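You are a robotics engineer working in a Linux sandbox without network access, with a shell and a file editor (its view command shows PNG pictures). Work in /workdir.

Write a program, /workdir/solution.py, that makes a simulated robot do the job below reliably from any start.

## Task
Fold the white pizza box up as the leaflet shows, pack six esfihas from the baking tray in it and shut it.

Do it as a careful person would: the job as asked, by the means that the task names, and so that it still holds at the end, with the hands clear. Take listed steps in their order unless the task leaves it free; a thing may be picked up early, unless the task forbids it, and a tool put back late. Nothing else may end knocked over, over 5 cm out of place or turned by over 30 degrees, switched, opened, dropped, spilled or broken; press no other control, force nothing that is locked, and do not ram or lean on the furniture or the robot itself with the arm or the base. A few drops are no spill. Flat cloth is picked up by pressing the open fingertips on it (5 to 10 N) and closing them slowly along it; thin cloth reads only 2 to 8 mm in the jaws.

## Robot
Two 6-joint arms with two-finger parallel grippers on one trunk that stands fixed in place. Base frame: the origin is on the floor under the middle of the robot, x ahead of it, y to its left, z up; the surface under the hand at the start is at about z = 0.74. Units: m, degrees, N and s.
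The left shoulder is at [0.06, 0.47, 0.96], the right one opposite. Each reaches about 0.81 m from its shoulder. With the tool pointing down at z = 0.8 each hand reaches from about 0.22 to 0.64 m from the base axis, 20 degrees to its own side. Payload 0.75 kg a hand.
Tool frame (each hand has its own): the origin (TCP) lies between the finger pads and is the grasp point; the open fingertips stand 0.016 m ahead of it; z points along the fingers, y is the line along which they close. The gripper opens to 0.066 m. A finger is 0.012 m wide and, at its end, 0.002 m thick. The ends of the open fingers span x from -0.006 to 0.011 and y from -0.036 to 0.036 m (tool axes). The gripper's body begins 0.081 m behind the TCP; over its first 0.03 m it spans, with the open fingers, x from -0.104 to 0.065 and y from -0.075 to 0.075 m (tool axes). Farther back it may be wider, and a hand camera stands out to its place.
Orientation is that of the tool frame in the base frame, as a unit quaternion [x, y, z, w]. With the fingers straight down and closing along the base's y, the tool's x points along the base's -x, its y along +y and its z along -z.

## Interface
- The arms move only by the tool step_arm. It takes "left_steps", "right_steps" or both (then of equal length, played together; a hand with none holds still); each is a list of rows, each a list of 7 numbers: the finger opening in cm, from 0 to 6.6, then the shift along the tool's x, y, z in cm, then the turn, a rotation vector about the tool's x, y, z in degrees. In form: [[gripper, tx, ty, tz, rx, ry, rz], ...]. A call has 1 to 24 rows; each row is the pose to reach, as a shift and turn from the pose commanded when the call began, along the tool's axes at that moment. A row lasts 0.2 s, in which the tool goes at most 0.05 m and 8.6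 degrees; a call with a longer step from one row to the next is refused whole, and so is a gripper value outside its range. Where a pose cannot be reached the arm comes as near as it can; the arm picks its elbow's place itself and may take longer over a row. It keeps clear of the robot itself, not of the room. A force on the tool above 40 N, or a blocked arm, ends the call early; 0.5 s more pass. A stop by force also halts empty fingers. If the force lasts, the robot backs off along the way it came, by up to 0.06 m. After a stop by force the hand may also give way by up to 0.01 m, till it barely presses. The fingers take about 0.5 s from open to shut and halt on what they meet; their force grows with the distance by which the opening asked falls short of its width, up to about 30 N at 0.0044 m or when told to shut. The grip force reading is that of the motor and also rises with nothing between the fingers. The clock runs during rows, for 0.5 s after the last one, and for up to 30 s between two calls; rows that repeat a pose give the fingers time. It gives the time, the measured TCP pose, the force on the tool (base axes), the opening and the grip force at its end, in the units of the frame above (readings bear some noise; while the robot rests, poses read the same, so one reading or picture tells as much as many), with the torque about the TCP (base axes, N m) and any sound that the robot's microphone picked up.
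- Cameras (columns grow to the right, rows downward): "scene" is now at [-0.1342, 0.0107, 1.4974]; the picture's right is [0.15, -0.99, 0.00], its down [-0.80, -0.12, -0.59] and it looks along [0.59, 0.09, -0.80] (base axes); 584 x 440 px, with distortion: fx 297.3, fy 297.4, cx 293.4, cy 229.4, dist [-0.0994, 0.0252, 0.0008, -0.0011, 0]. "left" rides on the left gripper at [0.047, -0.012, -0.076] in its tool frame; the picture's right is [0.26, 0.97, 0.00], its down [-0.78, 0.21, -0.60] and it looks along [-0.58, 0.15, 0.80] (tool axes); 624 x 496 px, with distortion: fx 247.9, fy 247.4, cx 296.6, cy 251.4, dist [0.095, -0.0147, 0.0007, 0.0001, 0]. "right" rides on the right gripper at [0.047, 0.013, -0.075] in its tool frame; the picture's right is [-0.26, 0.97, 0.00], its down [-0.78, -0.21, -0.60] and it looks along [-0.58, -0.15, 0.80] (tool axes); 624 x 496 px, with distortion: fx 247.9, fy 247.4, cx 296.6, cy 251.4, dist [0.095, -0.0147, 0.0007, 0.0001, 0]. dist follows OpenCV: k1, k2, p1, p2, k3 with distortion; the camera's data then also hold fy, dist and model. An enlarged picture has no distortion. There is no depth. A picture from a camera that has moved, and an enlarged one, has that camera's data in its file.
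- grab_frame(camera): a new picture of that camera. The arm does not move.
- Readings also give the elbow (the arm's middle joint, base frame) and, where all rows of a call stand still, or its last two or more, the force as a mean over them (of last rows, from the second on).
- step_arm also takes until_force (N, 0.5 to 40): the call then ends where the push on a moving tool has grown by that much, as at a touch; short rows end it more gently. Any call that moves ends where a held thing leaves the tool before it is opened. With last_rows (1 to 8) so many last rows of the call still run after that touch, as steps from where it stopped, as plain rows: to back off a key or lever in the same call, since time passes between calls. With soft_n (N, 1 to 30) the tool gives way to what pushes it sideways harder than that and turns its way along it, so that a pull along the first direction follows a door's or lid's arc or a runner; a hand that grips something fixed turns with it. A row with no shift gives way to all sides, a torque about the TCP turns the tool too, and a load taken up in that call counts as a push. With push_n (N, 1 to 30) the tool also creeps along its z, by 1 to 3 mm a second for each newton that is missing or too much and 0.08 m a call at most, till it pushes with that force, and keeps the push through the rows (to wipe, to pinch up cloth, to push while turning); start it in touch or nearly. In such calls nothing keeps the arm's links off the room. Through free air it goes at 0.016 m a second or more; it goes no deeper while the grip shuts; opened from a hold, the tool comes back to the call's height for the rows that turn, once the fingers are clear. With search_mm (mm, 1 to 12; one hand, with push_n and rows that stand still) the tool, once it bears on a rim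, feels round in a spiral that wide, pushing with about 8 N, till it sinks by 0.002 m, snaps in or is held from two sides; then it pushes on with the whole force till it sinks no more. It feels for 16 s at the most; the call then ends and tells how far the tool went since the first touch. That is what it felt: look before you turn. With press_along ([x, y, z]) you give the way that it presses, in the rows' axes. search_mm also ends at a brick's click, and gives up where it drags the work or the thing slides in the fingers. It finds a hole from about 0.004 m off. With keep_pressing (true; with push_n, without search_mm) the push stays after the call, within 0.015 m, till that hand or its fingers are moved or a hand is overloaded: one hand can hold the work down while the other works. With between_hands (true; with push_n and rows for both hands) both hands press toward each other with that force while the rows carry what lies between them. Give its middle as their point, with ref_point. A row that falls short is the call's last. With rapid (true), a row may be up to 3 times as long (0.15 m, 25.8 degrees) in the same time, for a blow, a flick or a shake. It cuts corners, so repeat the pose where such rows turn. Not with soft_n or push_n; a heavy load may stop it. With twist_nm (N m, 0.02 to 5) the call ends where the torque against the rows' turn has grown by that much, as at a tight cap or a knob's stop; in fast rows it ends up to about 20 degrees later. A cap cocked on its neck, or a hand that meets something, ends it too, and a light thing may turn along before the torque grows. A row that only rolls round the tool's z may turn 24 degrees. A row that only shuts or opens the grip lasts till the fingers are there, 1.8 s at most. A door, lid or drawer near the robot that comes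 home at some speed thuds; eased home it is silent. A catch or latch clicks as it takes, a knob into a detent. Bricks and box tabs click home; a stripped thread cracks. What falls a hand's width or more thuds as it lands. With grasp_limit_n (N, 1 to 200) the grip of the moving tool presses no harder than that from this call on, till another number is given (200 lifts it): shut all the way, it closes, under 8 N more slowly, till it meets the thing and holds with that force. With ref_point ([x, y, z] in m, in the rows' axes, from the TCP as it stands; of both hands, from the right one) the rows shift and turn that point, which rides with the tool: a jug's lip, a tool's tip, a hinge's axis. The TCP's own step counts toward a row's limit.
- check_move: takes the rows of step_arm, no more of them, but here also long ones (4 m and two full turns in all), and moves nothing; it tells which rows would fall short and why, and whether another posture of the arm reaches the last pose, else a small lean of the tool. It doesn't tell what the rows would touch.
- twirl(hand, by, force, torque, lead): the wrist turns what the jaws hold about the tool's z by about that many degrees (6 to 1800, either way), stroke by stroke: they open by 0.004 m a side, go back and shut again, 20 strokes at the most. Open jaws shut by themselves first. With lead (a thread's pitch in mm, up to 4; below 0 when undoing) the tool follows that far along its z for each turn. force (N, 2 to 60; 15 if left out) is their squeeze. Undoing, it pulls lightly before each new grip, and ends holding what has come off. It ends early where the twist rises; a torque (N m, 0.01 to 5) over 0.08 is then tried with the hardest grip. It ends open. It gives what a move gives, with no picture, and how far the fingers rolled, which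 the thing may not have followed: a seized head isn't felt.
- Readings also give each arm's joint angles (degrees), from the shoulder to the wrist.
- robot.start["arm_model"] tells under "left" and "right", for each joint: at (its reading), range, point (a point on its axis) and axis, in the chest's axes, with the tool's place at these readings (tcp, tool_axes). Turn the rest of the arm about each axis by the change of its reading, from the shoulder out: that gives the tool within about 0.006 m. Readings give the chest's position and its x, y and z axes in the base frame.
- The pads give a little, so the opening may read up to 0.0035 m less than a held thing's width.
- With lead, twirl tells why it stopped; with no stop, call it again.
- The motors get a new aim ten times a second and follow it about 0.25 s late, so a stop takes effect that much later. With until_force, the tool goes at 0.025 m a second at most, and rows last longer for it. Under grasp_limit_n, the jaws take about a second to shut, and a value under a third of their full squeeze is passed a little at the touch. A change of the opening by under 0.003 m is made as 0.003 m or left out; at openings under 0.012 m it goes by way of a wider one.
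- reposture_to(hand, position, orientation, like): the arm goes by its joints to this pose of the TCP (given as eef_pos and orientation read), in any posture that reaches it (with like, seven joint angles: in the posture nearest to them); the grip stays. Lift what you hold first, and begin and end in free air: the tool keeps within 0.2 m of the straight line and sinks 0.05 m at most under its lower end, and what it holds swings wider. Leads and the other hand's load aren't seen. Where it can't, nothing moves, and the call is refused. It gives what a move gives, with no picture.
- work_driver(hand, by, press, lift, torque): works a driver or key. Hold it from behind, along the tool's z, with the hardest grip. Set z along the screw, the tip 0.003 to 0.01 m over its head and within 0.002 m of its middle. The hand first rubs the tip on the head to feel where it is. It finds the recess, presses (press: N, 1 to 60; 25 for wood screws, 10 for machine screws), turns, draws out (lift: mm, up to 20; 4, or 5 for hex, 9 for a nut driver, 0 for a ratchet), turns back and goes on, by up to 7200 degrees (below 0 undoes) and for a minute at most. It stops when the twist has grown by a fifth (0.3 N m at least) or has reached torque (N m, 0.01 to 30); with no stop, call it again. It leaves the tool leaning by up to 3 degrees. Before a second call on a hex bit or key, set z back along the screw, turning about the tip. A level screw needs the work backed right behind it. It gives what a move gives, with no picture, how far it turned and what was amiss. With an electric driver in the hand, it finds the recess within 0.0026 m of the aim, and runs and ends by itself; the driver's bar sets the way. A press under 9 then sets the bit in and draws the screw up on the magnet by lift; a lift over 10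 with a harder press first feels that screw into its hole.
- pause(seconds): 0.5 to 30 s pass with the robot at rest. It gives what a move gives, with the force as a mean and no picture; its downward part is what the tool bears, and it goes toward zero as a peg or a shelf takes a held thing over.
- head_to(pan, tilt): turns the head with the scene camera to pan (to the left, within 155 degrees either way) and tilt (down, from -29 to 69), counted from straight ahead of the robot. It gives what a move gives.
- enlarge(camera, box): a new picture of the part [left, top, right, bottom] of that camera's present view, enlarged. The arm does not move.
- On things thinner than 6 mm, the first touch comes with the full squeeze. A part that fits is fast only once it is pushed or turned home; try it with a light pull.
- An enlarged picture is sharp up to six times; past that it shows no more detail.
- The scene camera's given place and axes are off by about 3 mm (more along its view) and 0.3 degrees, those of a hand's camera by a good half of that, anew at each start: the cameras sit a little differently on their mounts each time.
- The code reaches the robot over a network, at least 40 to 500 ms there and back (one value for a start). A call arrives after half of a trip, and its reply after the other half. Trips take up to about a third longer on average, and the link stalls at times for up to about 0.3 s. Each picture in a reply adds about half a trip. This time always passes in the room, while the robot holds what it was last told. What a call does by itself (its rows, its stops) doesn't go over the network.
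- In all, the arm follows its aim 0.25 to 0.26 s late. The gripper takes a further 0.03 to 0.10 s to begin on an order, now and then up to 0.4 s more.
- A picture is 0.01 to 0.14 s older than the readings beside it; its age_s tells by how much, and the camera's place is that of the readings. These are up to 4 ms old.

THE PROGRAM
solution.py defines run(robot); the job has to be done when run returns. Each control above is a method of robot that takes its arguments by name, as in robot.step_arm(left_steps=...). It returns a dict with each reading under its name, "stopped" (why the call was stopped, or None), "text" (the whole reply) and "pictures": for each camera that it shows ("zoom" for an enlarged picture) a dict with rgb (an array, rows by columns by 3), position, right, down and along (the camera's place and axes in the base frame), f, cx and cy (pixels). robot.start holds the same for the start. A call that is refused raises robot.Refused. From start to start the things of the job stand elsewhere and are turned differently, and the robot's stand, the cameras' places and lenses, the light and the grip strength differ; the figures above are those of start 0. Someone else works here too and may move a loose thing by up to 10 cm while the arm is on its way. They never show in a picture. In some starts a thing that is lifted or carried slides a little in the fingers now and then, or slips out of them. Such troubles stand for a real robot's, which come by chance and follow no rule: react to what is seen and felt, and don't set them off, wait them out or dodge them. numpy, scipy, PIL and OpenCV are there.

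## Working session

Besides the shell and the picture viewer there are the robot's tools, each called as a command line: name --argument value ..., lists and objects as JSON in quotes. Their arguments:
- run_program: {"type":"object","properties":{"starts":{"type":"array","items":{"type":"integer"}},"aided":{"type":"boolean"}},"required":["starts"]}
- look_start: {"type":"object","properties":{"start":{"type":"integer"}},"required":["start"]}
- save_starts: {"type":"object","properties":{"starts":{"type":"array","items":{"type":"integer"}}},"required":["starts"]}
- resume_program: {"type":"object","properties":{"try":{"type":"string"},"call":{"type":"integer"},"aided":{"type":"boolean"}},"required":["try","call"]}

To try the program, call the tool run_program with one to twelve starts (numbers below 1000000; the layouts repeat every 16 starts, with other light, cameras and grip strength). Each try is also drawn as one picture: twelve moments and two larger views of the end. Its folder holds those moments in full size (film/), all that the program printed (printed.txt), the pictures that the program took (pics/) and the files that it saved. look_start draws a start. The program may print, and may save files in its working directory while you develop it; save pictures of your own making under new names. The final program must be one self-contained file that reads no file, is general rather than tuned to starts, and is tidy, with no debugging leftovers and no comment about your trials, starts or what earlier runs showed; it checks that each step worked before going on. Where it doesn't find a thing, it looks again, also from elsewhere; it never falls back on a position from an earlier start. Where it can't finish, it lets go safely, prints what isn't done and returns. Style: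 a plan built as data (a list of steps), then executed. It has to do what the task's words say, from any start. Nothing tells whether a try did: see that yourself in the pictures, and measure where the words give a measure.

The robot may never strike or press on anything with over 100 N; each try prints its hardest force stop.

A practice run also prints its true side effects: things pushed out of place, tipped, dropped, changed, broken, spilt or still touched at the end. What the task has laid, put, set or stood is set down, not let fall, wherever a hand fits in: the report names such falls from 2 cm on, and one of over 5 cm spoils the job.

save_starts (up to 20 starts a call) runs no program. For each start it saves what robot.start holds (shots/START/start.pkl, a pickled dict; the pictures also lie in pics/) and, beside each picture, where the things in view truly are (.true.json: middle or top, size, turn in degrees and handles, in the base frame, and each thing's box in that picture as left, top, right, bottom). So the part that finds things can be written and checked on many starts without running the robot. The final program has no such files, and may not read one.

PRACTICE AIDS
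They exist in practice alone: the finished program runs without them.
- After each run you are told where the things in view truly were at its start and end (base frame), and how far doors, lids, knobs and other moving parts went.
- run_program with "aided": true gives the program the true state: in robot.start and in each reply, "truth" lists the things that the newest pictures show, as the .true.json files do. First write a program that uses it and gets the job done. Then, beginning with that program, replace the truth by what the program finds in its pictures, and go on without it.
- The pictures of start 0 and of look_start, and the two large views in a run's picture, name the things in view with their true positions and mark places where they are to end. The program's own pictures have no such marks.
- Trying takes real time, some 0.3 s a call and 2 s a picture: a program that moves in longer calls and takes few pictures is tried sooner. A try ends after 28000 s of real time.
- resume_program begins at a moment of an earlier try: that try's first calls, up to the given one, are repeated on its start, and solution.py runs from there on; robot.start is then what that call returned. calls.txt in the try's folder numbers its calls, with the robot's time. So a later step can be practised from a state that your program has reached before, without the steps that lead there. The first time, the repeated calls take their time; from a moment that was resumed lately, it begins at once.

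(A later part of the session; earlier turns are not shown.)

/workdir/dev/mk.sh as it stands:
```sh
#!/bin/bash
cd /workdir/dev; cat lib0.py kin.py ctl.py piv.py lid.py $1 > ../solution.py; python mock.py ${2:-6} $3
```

```bash
cd /workdir; grep -v "^   " runs/116_start14/log.txt | cut -c1-150 | awk '/STEP rock back/{f=1} /STEP measure_right/{f=0} f'; grep -n " bw=\| l=" runs/116_start14/log.txt | grep "^[0-9]*:   " | cut -c1-140 | head -40
```

```text
STEP rock back wall call 576 real 948
 hover bw -76 106 +1 +1 580 pic 148 t 1095 place 425 456 -8 d 0.4 -0.2 0.1  
 LOOK 594 pic 151 t 1121 place 420 455 -9 d -2.5 -0.9 -0.0 bw=10 
STEP bend_tab far wing call 594 real 980
 MOVE
 hover fs 102 0 +1 +1 598 pic 153 t 1136 place 422 456 -9 d -0.3 -0.1 -0.1  BAD fw 93/89
 LOOK 608 pic 155 t 1152 place 284 458 -5 d -1.0 -1.3 -0.7  
STEP bend_tab far wing call 608 real 1010
 hover fW 98 225 -1 +1 612 pic 157 t 1158 place 286 461 -5 d 1.0 2.2 -0.7  BAD l -0/-3
 LOOK 628 pic 160 t 1187 place 292 456 -4 d -1.5 0.3 -0.0 fW=65 
STEP draw_over far wing call 628 real 1043
 hover fW 98 260 -1 +1 632 pic 162 t 1197 place 292 458 -4 d -1.4 2.5 -0.1  
 LOOK 651 pic 165 t 1232 place 291 456 -4 d -1.5 0.4 -0.9 fW=94 
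STEP bend_tab near wing call 651 real 1082
 MOVE
 hover fs 102 0 +1 +1 655 pic 167 t 1248 place 292 455 -4 d -1.1 -0.1 -1.0  BAD fw 94/89
 LOOK 665 pic 169 t 1263 place 350 458 -25 d -0.8 -1.5 -0.5  
STEP bend_tab near wing call 665 real 1107
 hover nW -98 260 +1 +1 669 pic 171 t 1268 place 353 462 -25 d 1.9 2.4 -0.6  BAD nW -4/0
 LOOK 683 pic 174 t 1294 place 354 455 -24 d -0.5 -0.5 -0.0 nW=64 
STEP draw_over near wing call 683 real 1132
 hover nW -98 225 +1 +1 687 pic 176 t 1305 place 355 456 -24 d -0.1 1.2 -0.0  
 LOOK 707 pic 179 t 1341 place 353 455 -24 d -0.8 -0.4 -0.8 nW=96 
STEP bend_tab flap call 707 real 1169
 MOVE
 hover fs 102 0 +1 +1 711 pic 181 t 1355 place 355 457 -24 d 0.9 2.2 -0.9  
 LOOK 721 pic 183 t 1370 place 341 396 0 d -0.8 -1.2 -0.6  
STEP bend_tab flap call 721 real 1191
 hover f 0 350 +1 +1 725 pic 185 t 1375 place 342 399 0 d 0.3 1.6 -0.6  
 LOOK 741 pic 188 t 1404 place 339 400 0 d -1.0 -0.0 -0.5 f=54 
139:   234 pry l @ -111 138 10 e 1 1 0 F -10 1 27 g 54.9 11N ns=16 nbe=31 bw=2 box 449 359 -19 2 
140:   235 pry l @ -107 138 15 e 2 2 0 F -10 1 26 g 51.5 9N ns=31 nbe=35 bw=4 box 449 359 -19 4 
141:   236 pry l @ -104 140 18 e 1 3 -0 F -10 2 25 g 45.0 9N ns=45 nbe=38 bw=6 box 449 359 -19 6 
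142:   237 pry l @ -115 139 18 e 1 3 2 F 5 0 3 g 59.5 0N ns=21 nbe=23 bw=-0 box 452 358 -19  
367:   584 rock l @ -74 85 13 e 1 5 2 F -4 -1 19 g 2.0 33N nbe=88 bw=45 box 429 488 -8 45 
368:   585 rock l @ -76 103 16 e -0 2 3 F 2 3 6 g 1.8 33N bw=12 l=-1 box 423 456 -9  
379:   602 move_box l @ 101 -1 21 e 4 0 2 F 4 -1 10 g 1.8 33N bw=10 box 285 459 -4  
384:   609 reposture_to  l=-3
390:   617 bend_tab l @ 111 227 15 e -2 0 1 F -10 -2 7 g 3.0 33N bw=6 l=-0 fW=46 box 283 458 -4 6 
393:   620 release l @ 95 230 17 e -0 0 1 F 0 -1 2 g 15.9 0N bw=8 l=-2 fW=65 box 294 455 -4  
401:   635 touch l @ 93 261 6 e 1 1 7 F -7 -5 16 g 66.0 0N l=0 box 294 457 -4 8 
411:   645 draw_over l @ 102 260 62 e -0 -1 0 F -0 1 -4 g 66.0 0N l=-2 box 293 455 -3  
427:   672 bend_tab l @ -112 269 16 e -5 3 0 F -2 3 7 g 4.3 33N nW=39 l=-0 box 358 456 -23 8 
430:   675 release l @ -104 266 18 e -0 -0 0 F 0 2 2 g 15.9 0N nW=64 l=-2 box 355 455 -24 1 
439:   691 touch l @ -94 224 5 e -1 -1 6 F -8 -4 20 g 65.5 0N l=0 box 356 456 -24 8 
449:   701 draw_over l @ -96 228 61 e -1 -0 -0 F 1 -1 -3 g 66.0 0N l=-2 box 354 455 -23  
468:   731 bend_tab l @ 5 350 7 e -3 -0 -2 F 1 1 9 g 3.6 5N l=-1 f=108 box 344 395 2 8 
470:   733 release l @ 5 353 9 e -1 -1 -1 F -5 -4 2 g 16.3 0N l=-2 f=56 box 340 398 1 6 
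608:   947 come_down r @ -41 -51 8 e 1 3 4 F -1 -3 4 g 49.1 4N bw=9 box 355 131 -9  
624:   974 guide_flap l @ 4 286 151 e 2 256 69 F 7 2 -4 g 50.1 0N l=27 box 352 130 -9 1 
625:   975 guide_flap l @ 4 41 179 e 3 11 97 F -0 -2 -1 g 49.9 0N l=122 fW=100 box 352 130 -9  ['stopped in row 23 (left hand): the force on
627:   976 shut_lid l @ 6 54 196 e 1 3 2 F 0 0 -4 g 50.1 0N l=105 box 352 130 -9  
630:   979 shut_lid l @ 2 -26 123 e 1 1 5 F -6 -2 3 g 50.1 1N nW=101 l=128 box 393 324 -22  
633:   984 swing_to l @ -2 -27 328 e 0 1 -2 F 2 -0 -2 g 66.0 0N ns=90 nW=95 l=77 fW=93 box 393 325 -22  
634:   985 reposture_to  nbe=103 bw=13 fbe=102
646:   1024 move_box l @ 103 -9 21 e 0 1 3 F -7 7 4 g 2.1 33N bw=11 box 374 210 -20 1 
647:   1025 move_box l @ 107 -9 72 e 0 2 1 F -0 -1 -3 g 32.0 0N l=74 box 375 210 -20  
659:   1045 guide_flap l @ 1 75 69 e 2 37 -13 F 7 -1 -4 g 49.8 0N nW=99 bw=31 l=118 fW=98 box 370 203 -18  
660:   1046 guide_flap l @ -1 41 82 e 0 2 0 F 7 0 -3 g 49.8 0N l=122 box 370 203 -18  
661:   1047 guide_flap r @ -5 -86 41 e 0 -4 -10 F -2 -5 9 g 0.0 26N bw=29 box 370 203 -18  
662:   1048 lower_lid l @ -2 34 79 e -1 -1 -0 F 3 2 5 g 49.8 0N nW=101 bw=32 l=124 fW=100 box 370 202 -18  
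663:   1049 lower_lid l @ -3 30 75 e -1 1 -0 F 3 4 5 g 49.8 0N nW=103 bw=34 fW=103 box 370 202 -18  
664:   1050 lower_lid l @ -2 27 72 e -0 1 1 F -3 6 7 g 49.7 0N nW=106 bw=36 fW=106 box 370 202 -18  
665:   1051 lower_lid l @ -2 25 69 e 0 -0 3 F -1 5 10 g 49.8 0N nW=110 bw=38 fW=110 box 370 202 -18  
666:   1052 lower_lid l @ -2 24 67 e 0 -0 6 F 1 6 13 g 49.8 0N nW=114 l=125 fW=114 box 370 202 -18  
667:   1053 bear r @ -6 -85 41 e -0 0 0 F 0 1 -0 g 0.0 26N nW=116 bw=39 fW=116 box 370 202 -18  
672:   1057 shut_lid l @ -2 32 81 e -1 0 0 F -2 -1 -5 g 49.8 0N nW=110 bw=36 f=71 fW=110 box 370 203 -19  
675:   1060 shut_lid l @ -0 181 119 e -1 1 0 F -7 -2 2 g 49.8 0N nW=95 bw=17 l=79 fW=93 box 370 203 -19  
705:   1126 guide_flap l @ -6 55 73 e -0 24 -9 F 5 0 -4 g 50.1 0N nW=99 bw=34 l=120 box 370 203 -19  
706:   1127 guide_flap l @ -6 32 82 e -1 1 0 F 7 0 -2 g 50.1 0N l=122 fW=99 box 370 203 -19  
```

```bash
cd /workdir; sed -n 615,630p runs/116_start14/log.txt | cut -c1-170
```

```text
 confirm right True 965 pic 248 t 1775 place 353 133 -10 d 1.6 0.4 -0.8  BAD f 52/56
   966 fingers r @ 4 -99 113 e 0 -1 4 F -5 -7 1 g 0.0 25N  box 352 132 -9  
   967 hold_front r @ 4 -123 37 e 2 1 2 F -2 -3 3 g 0.0 25N  box 352 132 -9  
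   968 hold_front r @ 2 -112 34 e 1 -2 -1 F -4 -8 3 g 0.0 26N  box 353 135 -9  
   969 hold_front r @ 1 -113 60 e -0 1 2 F 2 2 -5 g 0.0 26N  box 353 135 -9  
   970 touch r @ 0 -99 58 e -1 -1 -0 F -4 -6 3 g 0.0 25N  box 353 135 -9  
   971 settle r @ 0 -98 57 e -1 -0 -1 F -5 -7 2 g 0.0 25N  box 353 135 -9  
   972 touch r @ 1 -93 50 e 1 2 4 F -2 -5 6 g 0.0 25N  box 353 132 -9  
   973 bear r @ 0 -92 49 e -2 -1 -1 F 4 3 8 g 0.0 26N  box 352 131 -9  
   974 guide_flap l @ 4 286 151 e 2 256 69 F 7 2 -4 g 50.1 0N l=27 box 352 130 -9 1 
   975 guide_flap l @ 4 41 179 e 3 11 97 F -0 -2 -1 g 49.9 0N l=122 fW=100 box 352 130 -9  ['stopped in row 23 (left hand): the force on the tool passed its limit at 40 N
again: stopped in row 23 (left hand): the force on the tool passed its limit at 40 N (the readings are from after the stop); the commanded pose is now the measured one
   976 shut_lid l @ 6 54 196 e 1 3 2 F 0 0 -4 g 50.1 0N l=105 box 352 130 -9  
   977 shut_lid r @ -1 -104 62 e -1 1 1 F 4 7 -4 g 0.0 26N nW=103 box 352 130 -9  
   978 shut_lid r @ -1 -214 87 e 0 2 1 F 4 6 -4 g 0.0 25N  box 352 130 -9  
   979 shut_lid l @ 2 -26 123 e 1 1 5 F -6 -2 3 g 50.1 1N nW=101 l=128 box 393 324 -22  
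```

```bash
cd /workdir; for r in 105_start2 105_start3 105_start7 106_start0 106_start4 106_start8 106_start10 116_start1 116_start5 116_start9 116_start11 116_start12 116_start13 116_start14 116_start15; do echo "$r $(grep ' rock l' runs/$r/log.txt | tail -4 | grep -o 'bw=[-0-9]*' | tr '\n' ' ') | $(grep -A3 'STEP rock back' runs/$r/log.txt | grep -c MOVE) | $(grep -m3 'guide_flap l' runs/$r/log.txt | sed 's/.*@ //; s/ e .* [0-9]*N / /; s/box.*//' | tr '\n' ';')"; done; ls runs/116_start14/film | head -20; ls runs/116_start14/pics | wc -l
```

```text
105_start2 bw=45 bw=12  | 0 | -6 272 153 l=9 ;-1 74 108 bw=91 l=29 ;-1 21 82 l=68 ;
105_start3 bw=44 bw=12  | 1 | -2 285 142 l=8 ;-0 77 116 l=25 bw=91 ;2 28 84 l=66 ;
105_start7 bw=44 bw=12  | 0 | -0 287 140 l=9 ;2 77 115 bw=91 l=26 ;1 26 83 l=67 ;
106_start0 bw=44 bw=12  | 0 | -3 275 161 l=9 ;2 88 96 bw=91 l=25 fbe=90 ;2 32 82 l=66 ;
106_start4 bw=43 bw=12  | 0 | -4 274 163 l=9 ;-1 88 96 bw=91 l=25 ;-2 31 82 l=66 ;
106_start8 bw=45 bw=12  | 0 | 2 269 162 l=9 ;3 82 96 l=30 bw=91 ;1 27 83 l=67 ;
106_start10 bw=45 bw=12  | 0 | 5 282 152 l=8 ;5 88 104 l=21 bw=91 ;4 31 83 l=66 ;
116_start1 bw=45 bw=12  | 0 | -1 288 141 l=8 ns=89 ;-1 79 117 fbe=90 bw=91 l=23 ;-1 25 82 l=68 ;
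116_start5 bw=45 bw=12  | 0 | 1 284 152 l=8 ;5 90 106 l=19 bw=91 ;4 35 83 l=65 ;
116_start9 bw=45 bw=12  | 0 | 2 283 150 ns=90 l=8 ;1 86 106 bw=91 l=23 fbe=90 ;1 33 84 l=64 ;
116_start11 bw=45 bw=12  | 0 | -2 266 162 l=9 ;-1 80 95 bw=91 l=31 ;0 28 83 l=66 ;
116_start12 bw=44 bw=11  | 0 | -2 283 150 l=8 ;2 91 104 bw=91 l=18 ;3 34 83 l=64 ;
116_start13 bw=45 bw=12  | 0 | -5 271 162 l=9 ;0 91 93 bw=91 l=23 fbe=90 ;3 73 86 l=42 ;
116_start14 bw=45 bw=12  | 0 | 4 286 151 l=27 ;4 41 179 (the readings are from after the stop); the comman;1 75 69 nW=99 bw=31 l=118 fW=98 ;
116_start15 bw=45 bw=12  | 0 | 1 292 138 ns=89 l=7 ;5 85 117 l=20 fbe=90 bw=91 ;7 34 84 l=64 ;
00_0s.png
01_76s.png
02_162s.png
03_342s.png
04_657s.png
05_900s.png
06_1233s.png
07_1588s.png
08_1886s.png
09_2047s.png
10_2165s.png
11_2234s.png
590
```

```bash
cd /workdir/src; wc -l *.py; cat cfg.py; cat mk.sh; cat a_base.py b_model.py
```

```text
    83 a_base.py
   164 b_model.py
   301 c_vision.py
     1 cfg.py
   345 d_arm.py
    76 e_room.py
    50 ev.py
   208 f_cell.py
   446 g_fold.py
    70 h_move.py
   284 i_pack.py
    29 mock.py
    98 p_plan.py
    15 t0.py
     5 t1.py
     2 t2.py
    31 t3.py
    43 t4.py
    26 t5.py
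    12 t6.py
    15 t7.py
     9 t8.py
    20 x_cal.py
    16 x_probe.py
   136 z_debug.py
  2485 total
CFG['cheat']=False
#!/bin/bash
# mk.sh [extra files]: builds solution.py from the parts, plus extras (debug)
cd /workdir/src; cat [a-r]_*.py "$@" > ../solution.py; python -c "compile(open('../solution.py').read(),'s','exec')"
"""Fold a flat pizza box, pack six esfihas in it and shut it.

Lengths are in millimetres and angles in degrees, except where they go to or
come from the robot. The box frame has its origin on the table under the middle
of the base, u across the box (away from the robot) and v toward the lid.

Creases spring back by about two fifths, so each is bent well past its place.
A model of the blank is matched to the camera's pictures before and after every
move, and a step of the plan is repeated until the pictures show it done.
"""
import re
from collections import namedtuple
from contextlib import suppress
from copy import copy
from itertools import product

import cv2
import numpy as np
from scipy import ndimage
from scipy.optimize import least_squares
from scipy.spatial import cKDTree
from scipy.spatial.transform import Rotation

TABLE = 740.0
UP = np.array([0.0, 0.0, 1.0])


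class Retry(Exception):
    """A move was broken off; look again and go on from what is seen."""


class Misplaced(Exception):
    """The box has to stand at another place for the next move."""


def expect(holds, otherwise):
    if not holds:
        raise Retry(otherwise)


# ---------------------------------------------------------------- geometry

def unit(v):
    v = np.asarray(v, float)
    return v / (np.linalg.norm(v, axis=-1, keepdims=True) + 1e-12)


def cs(angle):
    """Cosine and sine."""
    return np.array([np.cos(np.radians(angle)), np.sin(np.radians(angle))])


def turn(vector):
    """Rotation matrix of a rotation vector."""
    return Rotation.from_rotvec(vector, degrees=True).as_matrix()


def turn_of(matrix):
    return Rotation.from_matrix(matrix).as_rotvec(degrees=True)


def about(axis, angle):
    """Rotation(s) about the y (1) or z (2) axis."""
    c, s = cs(np.asarray(angle, float))
    i, j = (axis + 1) % 3, (axis + 2) % 3
    R = np.zeros(np.shape(c) + (3, 3))
    R[..., axis, axis] = 1
    R[..., i, i], R[..., i, j], R[..., j, i], R[..., j, j] = c, -s, s, c
    return R


def frame(along, closing):
    """Tool orientation from the way the fingers point and the line they close on."""
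    z = unit(along)
    y = unit(closing - z * np.dot(closing, z))
    return np.column_stack([np.cross(y, z), y, z])


def steps(start, end, size):
    """Values from just after start up to end, no more than size apart."""
    return np.linspace(start, end, int(abs(end - start) / size) + 2)[1:]


# ---------------------------------------------------------------- the blank

CARD = 3.0
SIDE_U, WALL_V, EAR_V, WING_U, FLAP_V = 101.5, 106.5, 103.0, 97.5, 350.5
SIDE, FRONT, TOP, INNER, BACK, WING = 41.8, 42.8, 7.3, 38.9, 43.5, 34.0

Panel = namedtuple('Panel', 'parent hinge out outlines')


def mirrored(half):
    return half + [(-u, v) for u, v in reversed(half)]


def blank_panels():
    """The flat blank: each panel's parent, hinge point, outward direction and convex outlines."""
    tab = [(39, -195.5), (40, -198.5), (71, -198.5), (72, -195.5)]
    panels = {
        'base': Panel(None, (0, 0), (0, 1), [mirrored([(SIDE_U, -WALL_V), (SIDE_U, WALL_V)])]),
        'front wall': Panel('base', (0, -WALL_V), (0, -1), [mirrored([(101.3, -149.3), (101.3, -WALL_V)])]),
        'wall top': Panel('front wall', (0, -149.3), (0, -1), [mirrored([(98, -156.6), (98.5, -149.3)])]),
        'inner wall': Panel('wall top', (0, -156.6), (0, -1),
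                            [mirrored([(95.5, -195.5), (98, -156.6)]), tab, [(-u, v) for u, v in tab]]),
        'back wall': Panel('base', (0, WALL_V), (0, 1), [mirrored([(100.5, WALL_V), (100.5, 150)])]),
        'lid': Panel('back wall', (0, 150), (0, 1), [mirrored([(WING_U, 150), (WING_U, FLAP_V)])]),
        'flap': Panel('lid', (0, FLAP_V), (0, 1), [mirrored([(92.5, FLAP_V), (80.5, 385)])]),
    }
    for name, s in (('near', -1), ('far', 1)):
        for part, parent, hinge, out, outline in (
                ('side', 'base', (SIDE_U, 0), (1, 0),
                 [(SIDE_U, -EAR_V), (143.3, -EAR_V), (143.3, EAR_V), (SIDE_U, EAR_V)]),
                ('front ear', name + ' side', (122.5, -EAR_V), (0, -1),
                 [(103.5, -EAR_V), (103.5, -157.7), (131.5, -157.7), (141.5, -137), (141.5, -EAR_V)]),
                ('back ear', name + ' side', (122.5, EAR_V), (0, 1),
                 [(103.5, EAR_V), (141.5, EAR_V), (141.5, 133), (131.5, 152.8), (103.5, 152.8)]),
                ('wing', 'lid', (WING_U, 250), (1, 0),
                 [(WING_U, 155.5), (104, 157.5), (113, 166), (123, 178), (131.5, 192.5), (131.5, 330),
                  (WING_U, 344)])):
            panels[name + ' ' + part] = Panel(parent, (s * hinge[0], hinge[1]), (s * out[0], out[1]),
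                                              [[(s * u, v) for u, v in outline]])
    return panels


PANELS = blank_panels()
NAMES = list(PANELS)


def lineage(name):
    return [name] + lineage(PANELS[name].parent) if name else []


# CARRIES[k, i]: the crease of panel k swings panel i.
CARRIES = np.array([[k in lineage(i) for i in NAMES] for k in NAMES])
LONG = 'back wall', 'lid'  # the creases that swing the whole lid
# How far each crease may have moved between two looks without being worked.
GIVE, FIXED = np.where(np.isin(NAMES, LONG), 1.0, 3.0), np.full(len(NAMES), 0.01)


BROWN, WHITE, DARK = range(3)  # the table and cut edges are brown


class Slabs:
    """The panels as convex slabs in the flat blank, with sample points along their edges."""

    def __init__(self):
        planes, white, self.owner, samples = [], [], [], []
        for index, name in enumerate(NAMES):
            creases = [p for n, p in PANELS.items() if p.parent and name in (n, p.parent)]
            for outline in PANELS[name].outlines:
                corners = np.array([(u, v, CARD / 2) for u, v in outline], float)
                faces = [(0, 0, 1, CARD), (0, 0, -1, 0)]
                plain = [True, True]
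                for a, b in zip(corners, np.roll(corners, -1, 0)):
                    along = unit(b - a)
                    out = np.cross(along, UP)
                    out *= np.sign(out @ (a - corners.mean(0)))
                    crease = any(abs(np.dot(a[:2] - p.hinge, p.out)) + abs(np.dot(b[:2] - p.hinge, p.out)) < 0.1
                                 for p in creases)
                    faces.append((*out, out @ a + crease))
                    plain.append(crease)
                    length = np.linalg.norm(b - a)
                    count = int(round(length / 6))
                    samples += [(*(a + along * length * (i + 0.5) / count + out * crease + UP * z), *along, index)
                                for i in range(count) for z in (-CARD / 2, CARD / 2)]
                planes.append(faces + faces[:1] * (9 - len(faces)))
                white.append(plain + plain[:1] * (9 - len(plain)))
                self.owner.append(index)
        self.planes, self.white, samples = np.array(planes, float), np.array(white), np.array(samples)
        self.points, self.tangents, self.panel = samples[:, :3], samples[:, 3:6], samples[:, 6].astype(int)


SLABS = Slabs()


class Box:
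    """Where the box stands (x, y, yaw) and how far each crease is bent."""

    def __init__(self, place, angles=None):
        self.place = np.array(place, float)
        self.angles = np.zeros(len(NAMES)) if angles is None else np.array(angles, float)

    def __getitem__(self, name):
        """A crease's angle, or the sum of several."""
        return self.angles[NAMES.index(name)] if isinstance(name, str) else sum(self[part] for part in name)

    def copy(self):
        return Box(self.place, self.angles)

    def bent(self, angles):
        """A copy with these creases at other angles."""
        return Box(self.place, [angles.get(name, angle) for name, angle in zip(NAMES, self.angles)])

    def is_like(self, other):
        return (abs(self.place - other.place) < (7, 7, 3)).all() and abs(self.angles - other.angles).max() < 12

    @property
    def origin(self):
        return np.array([self.place[0], self.place[1], TABLE])

    @property
    def axes(self):
        return about(2, self.place[2])

    def to_world(self, points):
        return self.origin + np.asarray(points, float) @ self.axes.T

    def to_box(self, points):
        return (points - self.origin) @ self.axes

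    def frames(self):
        """Each panel's rotation and shift from the flat blank, and its crease's axis and point."""
        R, t, axes, pivots = [self.axes], [self.origin], [UP], [self.origin]
        for name, angle in zip(NAMES[1:], self.angles[1:]):
            panel = PANELS[name]
            k = NAMES.index(panel.parent)
            axis, hinge = np.array([panel.out[1], -panel.out[0], 0.0]), np.array([*panel.hinge, CARD / 2])
            axes.append(R[k] @ axis)
            pivots.append(R[k] @ hinge + t[k])
            R.append(R[k] @ turn(axis * angle))
            t.append(pivots[-1] - R[-1] @ hinge)
        return np.array(R), np.array(t), np.array(axes), np.array(pivots)

    def rim(self, names=NAMES):
        """Points along the edges of these panels."""
        R, t = self.frames()[:2]
        chosen = np.isin(SLABS.panel, [NAMES.index(n) for n in names])
        panel = SLABS.panel[chosen]
        return np.einsum('nij,nj->ni', R[panel], SLABS.points[chosen]) + t[panel]

    def shows(self, eye, rays, frames=None):
        """What these rays from the eye first meet: a white face, a face turned down and dark, or neither."""
        R, t = (a[SLABS.owner] for a in (frames or self.frames())[:2])
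        normals = np.einsum('sij,spj->spi', R, SLABS.planes[..., :3])
        gap = SLABS.planes[..., 3] + np.einsum('spi,si->sp', normals, t - eye)
        slope = normals.astype(np.float32) @ rays.T.astype(np.float32) + np.float32(1e-9)
        depth = gap.astype(np.float32)[..., None] / slope
        entering = np.where(slope < 0, depth, np.float32(0))
        first = entering.max(1)
        first[(first >= np.where(slope > 0, depth, np.float32(1e9)).min(1)) | (first <= 0)] = np.inf
        slab, ray = first.argmin(0), np.arange(len(rays))
        plane = entering[slab, :, ray].argmax(1)
        face = np.isfinite(first[slab, ray]) & SLABS.white[slab, plane]
        return np.where(face, np.where(normals[slab, plane, 2] > -0.22, WHITE, DARK), BROWN)
```

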